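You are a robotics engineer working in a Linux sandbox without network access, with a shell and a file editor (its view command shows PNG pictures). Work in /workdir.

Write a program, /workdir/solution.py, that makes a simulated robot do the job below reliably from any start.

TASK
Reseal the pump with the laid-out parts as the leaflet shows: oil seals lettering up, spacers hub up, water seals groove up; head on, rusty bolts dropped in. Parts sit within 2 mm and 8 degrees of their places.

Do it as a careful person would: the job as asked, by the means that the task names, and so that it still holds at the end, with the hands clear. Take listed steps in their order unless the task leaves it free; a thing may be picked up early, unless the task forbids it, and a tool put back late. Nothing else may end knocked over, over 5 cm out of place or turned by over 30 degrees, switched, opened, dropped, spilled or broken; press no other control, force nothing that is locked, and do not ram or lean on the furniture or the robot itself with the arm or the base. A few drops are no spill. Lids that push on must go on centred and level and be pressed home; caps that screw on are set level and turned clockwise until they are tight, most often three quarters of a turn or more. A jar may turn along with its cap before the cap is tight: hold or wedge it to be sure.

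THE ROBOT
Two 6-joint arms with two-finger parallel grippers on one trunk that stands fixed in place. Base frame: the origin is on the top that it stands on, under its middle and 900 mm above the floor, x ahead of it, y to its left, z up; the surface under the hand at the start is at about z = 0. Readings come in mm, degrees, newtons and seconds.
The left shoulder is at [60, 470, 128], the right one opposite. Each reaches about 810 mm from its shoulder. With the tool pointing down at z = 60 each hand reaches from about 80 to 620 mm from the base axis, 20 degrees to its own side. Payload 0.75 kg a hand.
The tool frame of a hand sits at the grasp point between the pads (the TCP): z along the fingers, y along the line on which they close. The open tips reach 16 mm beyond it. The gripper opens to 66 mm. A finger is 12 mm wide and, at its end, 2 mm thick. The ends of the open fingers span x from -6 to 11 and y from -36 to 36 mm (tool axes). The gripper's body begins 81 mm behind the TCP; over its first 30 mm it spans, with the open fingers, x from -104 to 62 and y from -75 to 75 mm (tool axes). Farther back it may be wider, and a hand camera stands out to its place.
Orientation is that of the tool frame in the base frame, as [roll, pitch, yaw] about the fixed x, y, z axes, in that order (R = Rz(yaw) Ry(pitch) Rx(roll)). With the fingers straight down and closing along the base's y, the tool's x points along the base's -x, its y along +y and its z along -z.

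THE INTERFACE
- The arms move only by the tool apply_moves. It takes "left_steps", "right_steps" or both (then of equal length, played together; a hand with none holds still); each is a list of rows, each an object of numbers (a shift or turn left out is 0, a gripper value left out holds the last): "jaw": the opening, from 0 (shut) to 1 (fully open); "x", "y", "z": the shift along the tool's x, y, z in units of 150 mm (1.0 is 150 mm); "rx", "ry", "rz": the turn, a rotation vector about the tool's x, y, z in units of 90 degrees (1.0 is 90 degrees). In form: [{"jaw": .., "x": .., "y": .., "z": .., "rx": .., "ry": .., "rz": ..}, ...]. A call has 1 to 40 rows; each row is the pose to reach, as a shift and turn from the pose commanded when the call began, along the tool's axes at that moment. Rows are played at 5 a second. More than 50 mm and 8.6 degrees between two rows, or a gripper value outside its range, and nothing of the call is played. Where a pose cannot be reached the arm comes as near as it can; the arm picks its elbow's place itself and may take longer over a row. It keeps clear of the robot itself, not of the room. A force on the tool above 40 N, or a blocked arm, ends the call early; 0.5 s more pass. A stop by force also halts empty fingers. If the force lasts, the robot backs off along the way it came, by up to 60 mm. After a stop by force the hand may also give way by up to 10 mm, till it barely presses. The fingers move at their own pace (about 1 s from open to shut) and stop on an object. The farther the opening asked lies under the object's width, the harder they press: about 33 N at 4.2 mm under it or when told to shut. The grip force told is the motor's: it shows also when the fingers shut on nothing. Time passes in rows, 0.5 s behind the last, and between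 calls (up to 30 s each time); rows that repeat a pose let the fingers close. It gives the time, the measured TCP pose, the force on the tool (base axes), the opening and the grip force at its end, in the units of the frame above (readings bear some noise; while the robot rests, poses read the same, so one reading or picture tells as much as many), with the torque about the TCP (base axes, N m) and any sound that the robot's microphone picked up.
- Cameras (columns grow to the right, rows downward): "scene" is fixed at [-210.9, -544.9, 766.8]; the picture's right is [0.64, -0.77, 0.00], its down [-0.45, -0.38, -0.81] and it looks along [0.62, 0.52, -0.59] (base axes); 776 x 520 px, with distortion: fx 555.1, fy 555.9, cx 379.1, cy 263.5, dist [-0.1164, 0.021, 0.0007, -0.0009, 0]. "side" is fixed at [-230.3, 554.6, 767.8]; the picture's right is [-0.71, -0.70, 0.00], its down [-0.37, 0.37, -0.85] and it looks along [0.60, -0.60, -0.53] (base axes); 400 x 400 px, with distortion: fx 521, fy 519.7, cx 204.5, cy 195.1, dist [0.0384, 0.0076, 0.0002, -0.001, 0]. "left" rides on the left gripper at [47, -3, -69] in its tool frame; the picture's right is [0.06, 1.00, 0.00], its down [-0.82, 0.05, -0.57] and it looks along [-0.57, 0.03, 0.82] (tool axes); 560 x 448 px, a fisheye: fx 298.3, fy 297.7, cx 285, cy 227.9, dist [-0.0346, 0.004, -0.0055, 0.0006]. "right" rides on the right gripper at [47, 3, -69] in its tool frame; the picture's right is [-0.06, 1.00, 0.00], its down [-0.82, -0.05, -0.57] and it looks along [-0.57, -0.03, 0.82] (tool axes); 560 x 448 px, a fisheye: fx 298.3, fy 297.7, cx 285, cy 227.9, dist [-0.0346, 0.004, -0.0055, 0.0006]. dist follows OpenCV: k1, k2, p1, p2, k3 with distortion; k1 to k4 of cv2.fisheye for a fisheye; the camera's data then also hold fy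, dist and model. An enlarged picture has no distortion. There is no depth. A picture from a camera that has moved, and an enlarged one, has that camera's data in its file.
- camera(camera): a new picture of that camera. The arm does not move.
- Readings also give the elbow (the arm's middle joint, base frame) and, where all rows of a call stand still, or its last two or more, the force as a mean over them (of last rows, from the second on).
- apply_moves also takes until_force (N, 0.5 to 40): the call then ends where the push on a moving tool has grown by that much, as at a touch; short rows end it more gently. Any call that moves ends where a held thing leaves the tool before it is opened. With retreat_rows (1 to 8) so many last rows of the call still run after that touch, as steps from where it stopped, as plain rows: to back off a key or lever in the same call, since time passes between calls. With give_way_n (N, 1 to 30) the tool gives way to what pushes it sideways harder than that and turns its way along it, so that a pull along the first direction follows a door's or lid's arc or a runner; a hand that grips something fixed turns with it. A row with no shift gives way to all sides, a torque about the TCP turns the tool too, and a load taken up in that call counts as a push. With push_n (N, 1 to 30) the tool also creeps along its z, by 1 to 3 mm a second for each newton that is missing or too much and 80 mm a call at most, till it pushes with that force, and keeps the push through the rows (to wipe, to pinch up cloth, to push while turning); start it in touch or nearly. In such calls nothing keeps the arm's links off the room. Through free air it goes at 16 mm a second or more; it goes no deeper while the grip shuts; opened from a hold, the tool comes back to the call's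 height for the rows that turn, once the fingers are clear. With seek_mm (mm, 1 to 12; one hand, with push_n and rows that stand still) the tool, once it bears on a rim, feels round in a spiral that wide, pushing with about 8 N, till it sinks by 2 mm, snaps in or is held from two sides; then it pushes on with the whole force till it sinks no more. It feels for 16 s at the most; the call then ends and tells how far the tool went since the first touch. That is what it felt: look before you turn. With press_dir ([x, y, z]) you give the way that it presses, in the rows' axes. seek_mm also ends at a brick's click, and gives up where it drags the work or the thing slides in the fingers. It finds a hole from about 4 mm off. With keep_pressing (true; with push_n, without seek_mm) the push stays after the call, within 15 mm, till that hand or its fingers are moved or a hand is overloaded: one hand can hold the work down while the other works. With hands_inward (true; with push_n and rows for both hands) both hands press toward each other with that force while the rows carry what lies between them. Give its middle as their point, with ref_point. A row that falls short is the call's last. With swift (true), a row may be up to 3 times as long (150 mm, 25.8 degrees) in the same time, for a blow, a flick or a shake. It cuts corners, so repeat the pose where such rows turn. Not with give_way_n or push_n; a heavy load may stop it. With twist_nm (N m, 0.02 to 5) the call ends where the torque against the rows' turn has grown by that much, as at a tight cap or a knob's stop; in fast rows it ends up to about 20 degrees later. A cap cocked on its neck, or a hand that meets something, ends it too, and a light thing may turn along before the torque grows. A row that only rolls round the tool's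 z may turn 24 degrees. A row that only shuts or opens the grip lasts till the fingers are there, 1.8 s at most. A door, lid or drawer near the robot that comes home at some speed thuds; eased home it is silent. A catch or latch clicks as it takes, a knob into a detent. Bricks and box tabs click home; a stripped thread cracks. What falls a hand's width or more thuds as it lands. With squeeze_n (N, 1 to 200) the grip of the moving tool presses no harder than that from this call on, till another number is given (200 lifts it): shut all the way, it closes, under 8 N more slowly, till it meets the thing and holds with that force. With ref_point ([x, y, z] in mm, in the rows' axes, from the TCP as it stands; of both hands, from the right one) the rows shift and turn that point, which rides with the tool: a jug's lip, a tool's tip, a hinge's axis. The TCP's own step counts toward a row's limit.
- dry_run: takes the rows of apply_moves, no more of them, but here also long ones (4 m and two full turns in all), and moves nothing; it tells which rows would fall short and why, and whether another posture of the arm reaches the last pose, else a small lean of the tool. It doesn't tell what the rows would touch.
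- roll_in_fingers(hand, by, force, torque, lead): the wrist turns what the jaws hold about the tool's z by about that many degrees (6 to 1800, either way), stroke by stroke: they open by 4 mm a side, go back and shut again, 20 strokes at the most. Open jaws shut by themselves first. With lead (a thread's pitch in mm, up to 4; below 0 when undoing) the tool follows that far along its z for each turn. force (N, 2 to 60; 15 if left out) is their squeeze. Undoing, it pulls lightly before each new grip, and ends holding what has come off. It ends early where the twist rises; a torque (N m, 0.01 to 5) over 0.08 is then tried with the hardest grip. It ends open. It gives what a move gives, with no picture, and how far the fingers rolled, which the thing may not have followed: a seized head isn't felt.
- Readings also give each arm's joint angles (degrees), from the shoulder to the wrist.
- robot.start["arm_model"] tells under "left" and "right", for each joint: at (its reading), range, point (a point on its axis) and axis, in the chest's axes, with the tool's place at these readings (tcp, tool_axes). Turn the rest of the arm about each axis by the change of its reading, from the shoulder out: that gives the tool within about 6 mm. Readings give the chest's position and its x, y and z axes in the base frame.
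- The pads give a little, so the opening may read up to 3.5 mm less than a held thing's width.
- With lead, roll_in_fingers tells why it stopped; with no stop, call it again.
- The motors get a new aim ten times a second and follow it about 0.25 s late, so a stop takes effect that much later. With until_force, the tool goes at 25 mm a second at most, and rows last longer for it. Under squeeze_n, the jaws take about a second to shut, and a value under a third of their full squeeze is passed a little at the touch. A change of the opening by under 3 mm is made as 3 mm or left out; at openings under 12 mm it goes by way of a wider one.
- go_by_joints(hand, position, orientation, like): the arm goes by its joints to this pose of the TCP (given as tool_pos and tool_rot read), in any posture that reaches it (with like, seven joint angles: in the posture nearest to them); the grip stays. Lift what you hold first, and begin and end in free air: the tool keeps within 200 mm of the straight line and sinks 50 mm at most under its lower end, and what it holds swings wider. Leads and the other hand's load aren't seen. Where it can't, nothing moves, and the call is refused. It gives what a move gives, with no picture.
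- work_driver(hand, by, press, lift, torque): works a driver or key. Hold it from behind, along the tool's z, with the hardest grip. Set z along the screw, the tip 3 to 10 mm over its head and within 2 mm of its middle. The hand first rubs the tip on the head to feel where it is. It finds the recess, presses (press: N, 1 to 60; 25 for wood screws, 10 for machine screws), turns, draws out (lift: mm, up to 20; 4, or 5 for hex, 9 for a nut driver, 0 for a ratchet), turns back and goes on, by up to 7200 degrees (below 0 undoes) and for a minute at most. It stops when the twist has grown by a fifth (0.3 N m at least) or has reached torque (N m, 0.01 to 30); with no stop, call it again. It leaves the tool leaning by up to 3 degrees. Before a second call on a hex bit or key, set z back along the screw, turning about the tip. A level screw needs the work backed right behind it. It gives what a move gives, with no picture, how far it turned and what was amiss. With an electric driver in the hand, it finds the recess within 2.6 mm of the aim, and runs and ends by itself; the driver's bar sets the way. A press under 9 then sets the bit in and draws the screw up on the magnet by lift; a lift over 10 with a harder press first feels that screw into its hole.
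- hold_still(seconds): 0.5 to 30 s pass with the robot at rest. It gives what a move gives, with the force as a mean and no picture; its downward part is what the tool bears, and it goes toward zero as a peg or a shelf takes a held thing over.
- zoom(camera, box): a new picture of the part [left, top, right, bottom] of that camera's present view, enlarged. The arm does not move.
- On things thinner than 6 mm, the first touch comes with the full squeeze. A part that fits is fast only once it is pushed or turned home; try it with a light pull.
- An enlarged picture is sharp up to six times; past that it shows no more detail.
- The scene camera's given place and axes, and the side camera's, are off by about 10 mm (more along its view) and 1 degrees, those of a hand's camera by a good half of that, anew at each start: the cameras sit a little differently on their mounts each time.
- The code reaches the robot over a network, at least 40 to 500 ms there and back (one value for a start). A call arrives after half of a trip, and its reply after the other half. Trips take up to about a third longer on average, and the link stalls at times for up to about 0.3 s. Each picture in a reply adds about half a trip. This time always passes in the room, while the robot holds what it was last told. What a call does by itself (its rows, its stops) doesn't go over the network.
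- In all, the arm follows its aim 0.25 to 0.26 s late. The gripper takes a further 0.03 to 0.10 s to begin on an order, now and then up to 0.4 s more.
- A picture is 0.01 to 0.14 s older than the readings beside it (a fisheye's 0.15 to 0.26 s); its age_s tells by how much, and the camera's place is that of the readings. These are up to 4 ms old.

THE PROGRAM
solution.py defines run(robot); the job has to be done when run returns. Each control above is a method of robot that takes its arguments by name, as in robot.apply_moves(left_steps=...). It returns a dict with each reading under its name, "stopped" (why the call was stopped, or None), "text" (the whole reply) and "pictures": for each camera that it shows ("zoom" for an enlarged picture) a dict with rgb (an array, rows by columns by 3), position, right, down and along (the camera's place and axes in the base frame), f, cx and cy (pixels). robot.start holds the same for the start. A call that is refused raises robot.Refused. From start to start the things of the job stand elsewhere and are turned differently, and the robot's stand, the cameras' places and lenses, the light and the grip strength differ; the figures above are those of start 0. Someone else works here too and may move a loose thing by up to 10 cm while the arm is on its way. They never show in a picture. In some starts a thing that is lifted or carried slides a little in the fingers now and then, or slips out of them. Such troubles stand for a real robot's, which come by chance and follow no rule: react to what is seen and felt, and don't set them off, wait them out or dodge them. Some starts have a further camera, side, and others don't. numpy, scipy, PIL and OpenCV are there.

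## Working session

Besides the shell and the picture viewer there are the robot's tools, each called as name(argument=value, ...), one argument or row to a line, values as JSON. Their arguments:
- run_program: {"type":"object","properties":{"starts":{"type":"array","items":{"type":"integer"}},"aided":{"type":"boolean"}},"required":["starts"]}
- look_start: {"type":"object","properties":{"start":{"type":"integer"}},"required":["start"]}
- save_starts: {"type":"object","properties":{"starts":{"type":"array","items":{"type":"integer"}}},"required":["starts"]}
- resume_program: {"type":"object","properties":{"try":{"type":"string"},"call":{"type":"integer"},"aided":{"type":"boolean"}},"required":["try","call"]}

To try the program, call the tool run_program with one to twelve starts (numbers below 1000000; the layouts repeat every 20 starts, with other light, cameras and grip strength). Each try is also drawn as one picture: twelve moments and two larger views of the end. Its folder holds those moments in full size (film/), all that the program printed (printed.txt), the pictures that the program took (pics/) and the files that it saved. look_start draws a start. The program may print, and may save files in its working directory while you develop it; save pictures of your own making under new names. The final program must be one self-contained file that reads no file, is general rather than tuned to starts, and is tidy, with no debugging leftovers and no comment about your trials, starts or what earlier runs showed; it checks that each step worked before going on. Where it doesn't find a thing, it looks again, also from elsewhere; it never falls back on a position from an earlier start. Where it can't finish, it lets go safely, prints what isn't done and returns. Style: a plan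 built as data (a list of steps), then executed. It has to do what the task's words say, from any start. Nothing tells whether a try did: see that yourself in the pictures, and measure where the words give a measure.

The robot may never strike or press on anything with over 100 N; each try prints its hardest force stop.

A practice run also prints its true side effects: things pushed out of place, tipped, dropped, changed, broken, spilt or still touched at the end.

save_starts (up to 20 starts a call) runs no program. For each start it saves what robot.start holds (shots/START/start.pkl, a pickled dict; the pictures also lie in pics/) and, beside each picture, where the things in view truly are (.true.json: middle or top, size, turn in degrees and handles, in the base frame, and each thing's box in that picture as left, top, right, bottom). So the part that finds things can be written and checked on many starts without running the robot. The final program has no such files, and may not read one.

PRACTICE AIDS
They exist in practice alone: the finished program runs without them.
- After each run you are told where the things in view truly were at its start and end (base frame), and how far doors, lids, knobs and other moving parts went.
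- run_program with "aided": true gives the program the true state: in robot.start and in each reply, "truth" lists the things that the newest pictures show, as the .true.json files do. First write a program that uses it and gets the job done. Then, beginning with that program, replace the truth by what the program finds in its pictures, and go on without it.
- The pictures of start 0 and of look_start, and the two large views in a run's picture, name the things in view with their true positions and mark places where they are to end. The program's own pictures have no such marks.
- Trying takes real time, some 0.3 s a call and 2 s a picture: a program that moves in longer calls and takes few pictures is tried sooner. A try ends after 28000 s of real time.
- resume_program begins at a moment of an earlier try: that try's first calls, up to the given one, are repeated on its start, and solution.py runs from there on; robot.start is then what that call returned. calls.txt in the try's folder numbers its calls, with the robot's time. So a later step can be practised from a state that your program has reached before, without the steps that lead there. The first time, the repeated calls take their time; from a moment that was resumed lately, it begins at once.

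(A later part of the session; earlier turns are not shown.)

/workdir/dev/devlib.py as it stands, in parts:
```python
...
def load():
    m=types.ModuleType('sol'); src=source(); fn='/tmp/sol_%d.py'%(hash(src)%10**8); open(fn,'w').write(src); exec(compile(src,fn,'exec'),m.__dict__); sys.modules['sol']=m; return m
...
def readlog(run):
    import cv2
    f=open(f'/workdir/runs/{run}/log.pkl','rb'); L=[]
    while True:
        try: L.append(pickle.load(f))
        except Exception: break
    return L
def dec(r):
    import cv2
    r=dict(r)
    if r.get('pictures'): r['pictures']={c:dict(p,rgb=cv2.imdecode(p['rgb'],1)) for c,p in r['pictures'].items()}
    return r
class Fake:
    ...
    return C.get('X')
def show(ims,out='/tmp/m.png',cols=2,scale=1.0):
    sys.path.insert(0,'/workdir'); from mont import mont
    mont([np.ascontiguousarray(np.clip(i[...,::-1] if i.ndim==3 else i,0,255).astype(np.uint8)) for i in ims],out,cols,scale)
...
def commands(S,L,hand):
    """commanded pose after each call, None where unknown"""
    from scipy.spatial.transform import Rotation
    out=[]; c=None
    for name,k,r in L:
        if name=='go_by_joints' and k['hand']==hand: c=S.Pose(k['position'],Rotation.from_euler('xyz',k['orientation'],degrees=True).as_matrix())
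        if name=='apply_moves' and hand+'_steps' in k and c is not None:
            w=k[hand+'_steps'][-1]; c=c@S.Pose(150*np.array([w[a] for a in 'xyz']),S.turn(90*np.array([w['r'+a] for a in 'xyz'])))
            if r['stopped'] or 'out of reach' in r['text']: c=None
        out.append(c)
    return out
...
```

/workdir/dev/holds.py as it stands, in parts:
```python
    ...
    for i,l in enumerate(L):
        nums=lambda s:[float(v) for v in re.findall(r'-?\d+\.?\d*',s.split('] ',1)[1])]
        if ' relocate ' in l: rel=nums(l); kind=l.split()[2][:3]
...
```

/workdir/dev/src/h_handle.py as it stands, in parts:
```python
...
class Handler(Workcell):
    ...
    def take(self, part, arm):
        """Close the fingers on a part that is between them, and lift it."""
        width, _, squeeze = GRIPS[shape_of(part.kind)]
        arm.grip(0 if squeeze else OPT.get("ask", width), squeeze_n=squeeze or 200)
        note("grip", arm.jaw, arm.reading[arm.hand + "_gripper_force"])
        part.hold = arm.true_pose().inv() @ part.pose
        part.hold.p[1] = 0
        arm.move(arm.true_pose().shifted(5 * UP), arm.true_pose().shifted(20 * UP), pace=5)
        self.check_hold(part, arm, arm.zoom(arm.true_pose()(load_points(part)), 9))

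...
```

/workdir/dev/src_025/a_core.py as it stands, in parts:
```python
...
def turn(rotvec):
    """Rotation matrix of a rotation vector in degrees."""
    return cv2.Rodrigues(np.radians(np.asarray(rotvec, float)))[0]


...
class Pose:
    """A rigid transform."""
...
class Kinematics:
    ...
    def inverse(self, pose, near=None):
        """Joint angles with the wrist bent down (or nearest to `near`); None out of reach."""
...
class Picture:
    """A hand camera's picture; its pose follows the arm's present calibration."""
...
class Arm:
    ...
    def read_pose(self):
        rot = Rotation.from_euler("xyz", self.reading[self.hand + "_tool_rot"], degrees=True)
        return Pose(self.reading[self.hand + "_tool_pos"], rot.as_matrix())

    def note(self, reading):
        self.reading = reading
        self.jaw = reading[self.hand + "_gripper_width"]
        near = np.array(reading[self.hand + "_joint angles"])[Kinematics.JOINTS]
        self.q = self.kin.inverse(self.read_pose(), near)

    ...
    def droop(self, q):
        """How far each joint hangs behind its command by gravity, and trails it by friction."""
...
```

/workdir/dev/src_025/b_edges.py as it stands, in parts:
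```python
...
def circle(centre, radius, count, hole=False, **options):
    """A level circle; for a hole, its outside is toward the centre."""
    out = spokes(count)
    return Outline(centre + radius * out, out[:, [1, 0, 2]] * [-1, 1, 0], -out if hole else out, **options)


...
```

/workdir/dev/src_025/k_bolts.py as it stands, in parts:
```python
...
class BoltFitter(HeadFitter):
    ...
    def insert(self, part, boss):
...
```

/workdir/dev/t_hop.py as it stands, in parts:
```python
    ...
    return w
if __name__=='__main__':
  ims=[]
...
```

```bash
cd /workdir; cat > dev/joints.py <<'EOF'
import sys; sys.path.insert(0,'/workdir/dev')
from devlib import *
S=load()
run=sys.argv[1]; L=readlog(run); arm=S.Arm(Fake(L),'left'); C=commands(S,L,'left')
ns=[]
for s in sys.argv[2].split(','):
    a=s.split('-'); ns+=range(int(a[0]),int(a[-1])+1)
for n,(name,k,r) in enumerate(L):
    if 'left_tool_pos' in r: arm.note(r)
    if n in ns:
        if r.get('pictures'):
            p=S.Picture(list(dec(r)['pictures'].values())[0],arm); print(n,name,'q',p.q); continue
        c=arm.kin.inverse(C[n],arm.q) if C[n] else arm.q*np.nan
        print(n,'t %.1f'%r['time'],len(k.get('left_steps',[])),'q',arm.q,'c-q-sag',c-arm.q-arm.droop(arm.q)[0],'z %.1f'%arm.read_pose().p[2],r['left_ft_force'],r['left_gripper_width'],r['left_joint angles'][2])
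EOF
python dev/joints.py 026_start16 230-235,116-121; python dev/joints.py 026_start4 253-256
```

```text
116 t 267.6 15 q [ 38.68  40.2   66.32   6.95  57.14 -24.28] c-q-sag [ 0.07  0.93  0.5   0.18 -0.39 -0.29] z 42.9 [2.1, -1.3, 5.5] 36.0 0.0
117 zoom q [ 38.89  40.25  66.22   6.81  57.38 -24.03]
118 t 269.4 4 q [ 39.64  45.28  59.55   6.42  58.01 -23.38] c-q-sag [ 0.07  0.63  0.04  0.18 -0.36  0.01] z 30.1 [-6.1, 5.5, 2.2] 29.0 0.0
119 t 271.1 5 q [ 39.62  46.1   59.48   6.38  58.21 -23.46] c-q-sag [ 0.02  1.15  0.06  0.04 -0.2   0.09] z 21.7 [-14.4, 12.1, 6.8] 29.2 0.0
120 t 273.2 3 q [ 39.64  46.15  58.85   6.14  58.82 -23.46] c-q-sag [-0.02 -0.05  0.63  0.24 -0.61 -0.  ] z 24.3 [2.1, -1.1, 1.0] 19.0 0.0
121 t 275.2 7 q [ 39.59  44.88  57.69   5.99  61.34 -23.31] c-q-sag [ 0.04 -0.86 -0.85 -0.11  0.48  0.25] z 42.2 [1.5, -0.7, -8.1] 19.0 0.0
230 t 496.2 15 q [ 47.57  41.47  61.85   0.51  74.1  -83.14] c-q-sag [-0.1   0.79  0.61  0.07 -0.3   0.02] z 44.7 [1.6, -2.3, 5.9] 34.6 0.0
231 zoom q [ 47.87  41.33  62.11   0.3   74.2  -82.76]
232 t 497.8 3 q [ 48.57  42.25  62.71   0.43  71.45 -82.12] c-q-sag [ 0.06  0.7   0.79  0.27 -0.53  0.12] z 33.2 [0.6, -1.4, 4.8] 27.5 0.0
233 t 499.5 5 q [ 48.59  43.39  62.72   0.39  71.52 -82.02] c-q-sag [-0.01  0.92 -0.01  0.04 -0.07 -0.11] z 22.3 [-3.0, 3.8, 3.2] 27.5 0.0
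234 t 501.4 3 q [ 48.56  43.34  62.19   0.4   72.2  -82.05] c-q-sag [ 0.03  0.05  0.53 -0.01 -0.68  0.03] z 25.4 [-2.6, 2.4, -0.5] 17.6 0.0
235 t 503.1 5 q [ 48.56  42.3   60.26   0.32  75.37 -82.  ] c-q-sag [-0.01 -1.05 -0.16  0.08 -0.1  -0.06] z 44.9 [3.2, -4.2, -6.3] 17.6 0.0
253 t 538.3 12 q [ 51.17   9.65 118.13   0.86  51.48 -37.07] c-q-sag [ 0.04  0.74  0.61 -0.03 -0.21  0.18] z 30.4 [1.2, -2.2, 5.6] 20.6 0.0
254 t 540.4 7 q [ 51.13  11.8  118.12   0.98  51.4  -37.18] c-q-sag [ 0.04  0.98  0.01 -0.12  0.08  0.12] z 17.4 [-3.5, 4.4, 5.5] 20.6 0.0
255 t 541.9 3 q [ 51.49  11.74 118.08   1.07  51.92 -36.77] c-q-sag [-0.36  0.07  0.04 -0.09 -0.52 -0.41] z 18.0 [-1.1, 1.7, -1.4] 30.4 0.0
256 t 543.5 4 q [ 51.48   9.33 116.81   0.9   55.39 -36.63] c-q-sag [ 0.01 -0.69 -0.38  0.11  0.38 -0.05] z 37.9 [0.3, 0.2, -8.3] 30.4 0.0
```

```bash
cd /workdir; python dev/joints.py 026_start16 236-249 | grep -v zoom | cut -c1-150; cat > /tmp/t.py <<'EOF'
import sys; sys.path.insert(0,'/workdir/dev')
from devlib import *
import re, collections
cnt=collections.Counter()
for run in ['026_start16','026_start4','026_start1','026_start17']:
    L=readlog(run)
    for n,(name,k,r) in enumerate(L):
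        if name=='apply_moves':
            for l in r['text'].split('\n'):
                if not re.match(r'(time|left_|right_|chest)',l): cnt[re.sub(r'-?\d+\.?\d*','#',l)[:230]]+=1
for l,c in cnt.most_common(14): print(c,l)
EOF
python /tmp/t.py
```

```text
237 t 507.2 15 q [ 46.81  26.81  71.43 -11.35  95.66 -42.65] c-q-sag [-0.12  0.24  0.39  0.11  0.   -0.31] z 135.8 [6.0, -5.5, 3.3] 17.6 0.0
239 t 509.5 6 q [ 50.23  36.26  62.58 -22.13 110.13 -41.62] c-q-sag [-0.    1.07  0.14  0.01 -0.02 -0.09] z 127.5 [-0.1, 0.4, 2.9] 17.6 0.0
240 t 510.9 4 q [ 50.22  36.24  62.57 -22.22 110.23 -41.67] c-q-sag [ 0.02  0.01  0.01  0.08 -0.46  0.05] z 127.9 [-6.3, 7.0, -2.3] 17.6 0.0
241 t 512.5 4 q [ 50.21  36.16  62.48 -22.21 110.28 -41.66] c-q-sag [ 0.01  0.08  0.09 -0.01 -0.5  -0.01] z 128.9 [-8.6, 10.9, -2.7] 17.6 0.0
242 t 514.0 4 q [ 50.21  36.15  62.45 -22.21 110.31 -41.67] c-q-sag [ 0.    0.01  0.03  0.   -0.44  0.01] z 129.1 [-1.6, 1.5, -1.5] 17.6 0.0
243 t 515.5 4 q [ 50.25  36.17  62.33 -22.26 109.97 -41.62] c-q-sag [-0.04 -0.02  0.13  0.05 -0.07 -0.05] z 128.9 [5.2, -6.0, 0.5] 17.6 0.0
244 t 517.0 4 q [ 50.28  36.15  62.37 -22.29 110.32 -41.59] c-q-sag [-0.04  0.02 -0.04  0.03 -0.26 -0.03] z 129.5 [1.6, -1.8, 0.0] 17.6 0.0
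245 t 521.9 21 q [ 41.26  18.44  84.93  -4.31  81.93 -47.48] c-q-sag [-0.23 -0.71  0.46  0.44 -0.21 -0.68] z 126.0 [12.6, -11.3, 1.2] 17.6 0.0
247 t 523.8 3 q [ 41.21  18.35  85.07  -4.47  82.01 -47.59] c-q-sag [ 0.02  0.17 -0.22  0.2   0.02  0.07] z 126.1 [-2.7, 1.7, -3.2] 23.2 0.0
248 t 525.0 3 q [ 41.21  18.07  83.75  -4.53  83.83 -47.6 ] c-q-sag [-0.   -0.89 -0.36  0.09  0.07 -0.24] z 135.1 [1.4, -0.5, -7.2] 23.2 0.0
249 t 526.5 4 q [ 34.63   8.44  95.43   4.4   70.79 -56.01] c-q-sag [-0.22 -0.96  0.95  0.6  -0.48 -0.48] z 145.7 [12.6, -9.2, 2.2] 40.2 0.0
1647 left joints allow a turn about the tool's z of: [#, #]
273 right joints allow a turn about the tool's z of: [#, #]
2 stopped in row # (left hand): the held thing left the tool; the commanded pose is now the measured one
1 heard: thud
```

```bash
cd /workdir; cat > dev/lag.py <<'EOF'
import sys; sys.path.insert(0,'/workdir/dev')
from devlib import *
import cv2
from scipy.spatial.transform import Rotation
S=load()
def lags(run):
    L=readlog(run); arm=S.Arm(Fake(L),'left'); C=commands(S,L,'left'); out=[]; ev=[]
    for n,(name,k,r) in enumerate(L):
        if 'left_tool_pos' not in r: continue
        q0=arm.q.copy(); arm.note(r)
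        if name=='go_by_joints' and k['hand']=='left': ev.append((n,'reset'))
        if name!='apply_moves' or 'left_steps' not in k or C[n] is None or C[n-1] is None: continue
        if 'squeeze_n' in k: ev.append((n,'close' if k['left_steps'][-1].get('jaw',1)*66<21 else 'open')); continue
        cs=[]; q=q0
        for w in k['left_steps']:
            q=arm.kin.inverse(C[n-1]@S.Pose(150*np.array([w[a] for a in 'xyz']),S.turn(90*np.array([w['r'+a] for a in 'xyz']))),q); cs.append(q)
        if len(cs)<4: continue
        d1,d2=cs[-2]-cs[-3],cs[-3]-cs[-4]; sag,fr=arm.droop(arm.q)
        ok=(np.abs(d1)>0.15)&(d1*d2>0)
        out.append((n,np.where(ok,cs[-1]-arm.q-sag-fr*np.sign(d1),np.nan),np.sign(d1),arm.q.copy()))
    return out,ev
if __name__=='__main__':
  ims=[]
  for run in sys.argv[1:]:
    out,ev=lags(run); im=np.full((6*110,1350,3),255,np.uint8); X=lambda n:int(n*3)+20
    for n,e in ev: cv2.line(im,(X(n),0),(X(n),660),dict(reset=(0,0,0),close=(200,230,200),open=(230,230,230))[e],1)
    for j in range(6):
        cv2.line(im,(0,j*110+55),(1350,j*110+55),(150,150,150),1); cv2.line(im,(0,j*110),(1350,j*110),(0,0,0),1)
        for n,r,s,q in out:
            if not np.isnan(r[j]): cv2.circle(im,(X(n),int(j*110+55-55*np.clip(r[j],-1,1))),3,(255,0,0) if s[j]>0 else (0,0,255),-1)
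    for n in range(0,440,50): cv2.putText(im,str(n),(X(n),14),0,0.5,(0,0,0),1)
    ims.append(im)
  show(ims,'/tmp/m.png',1,1.0)
EOF
python dev/lag.py 026_start16 026_start4
```

```text
(no output)
```

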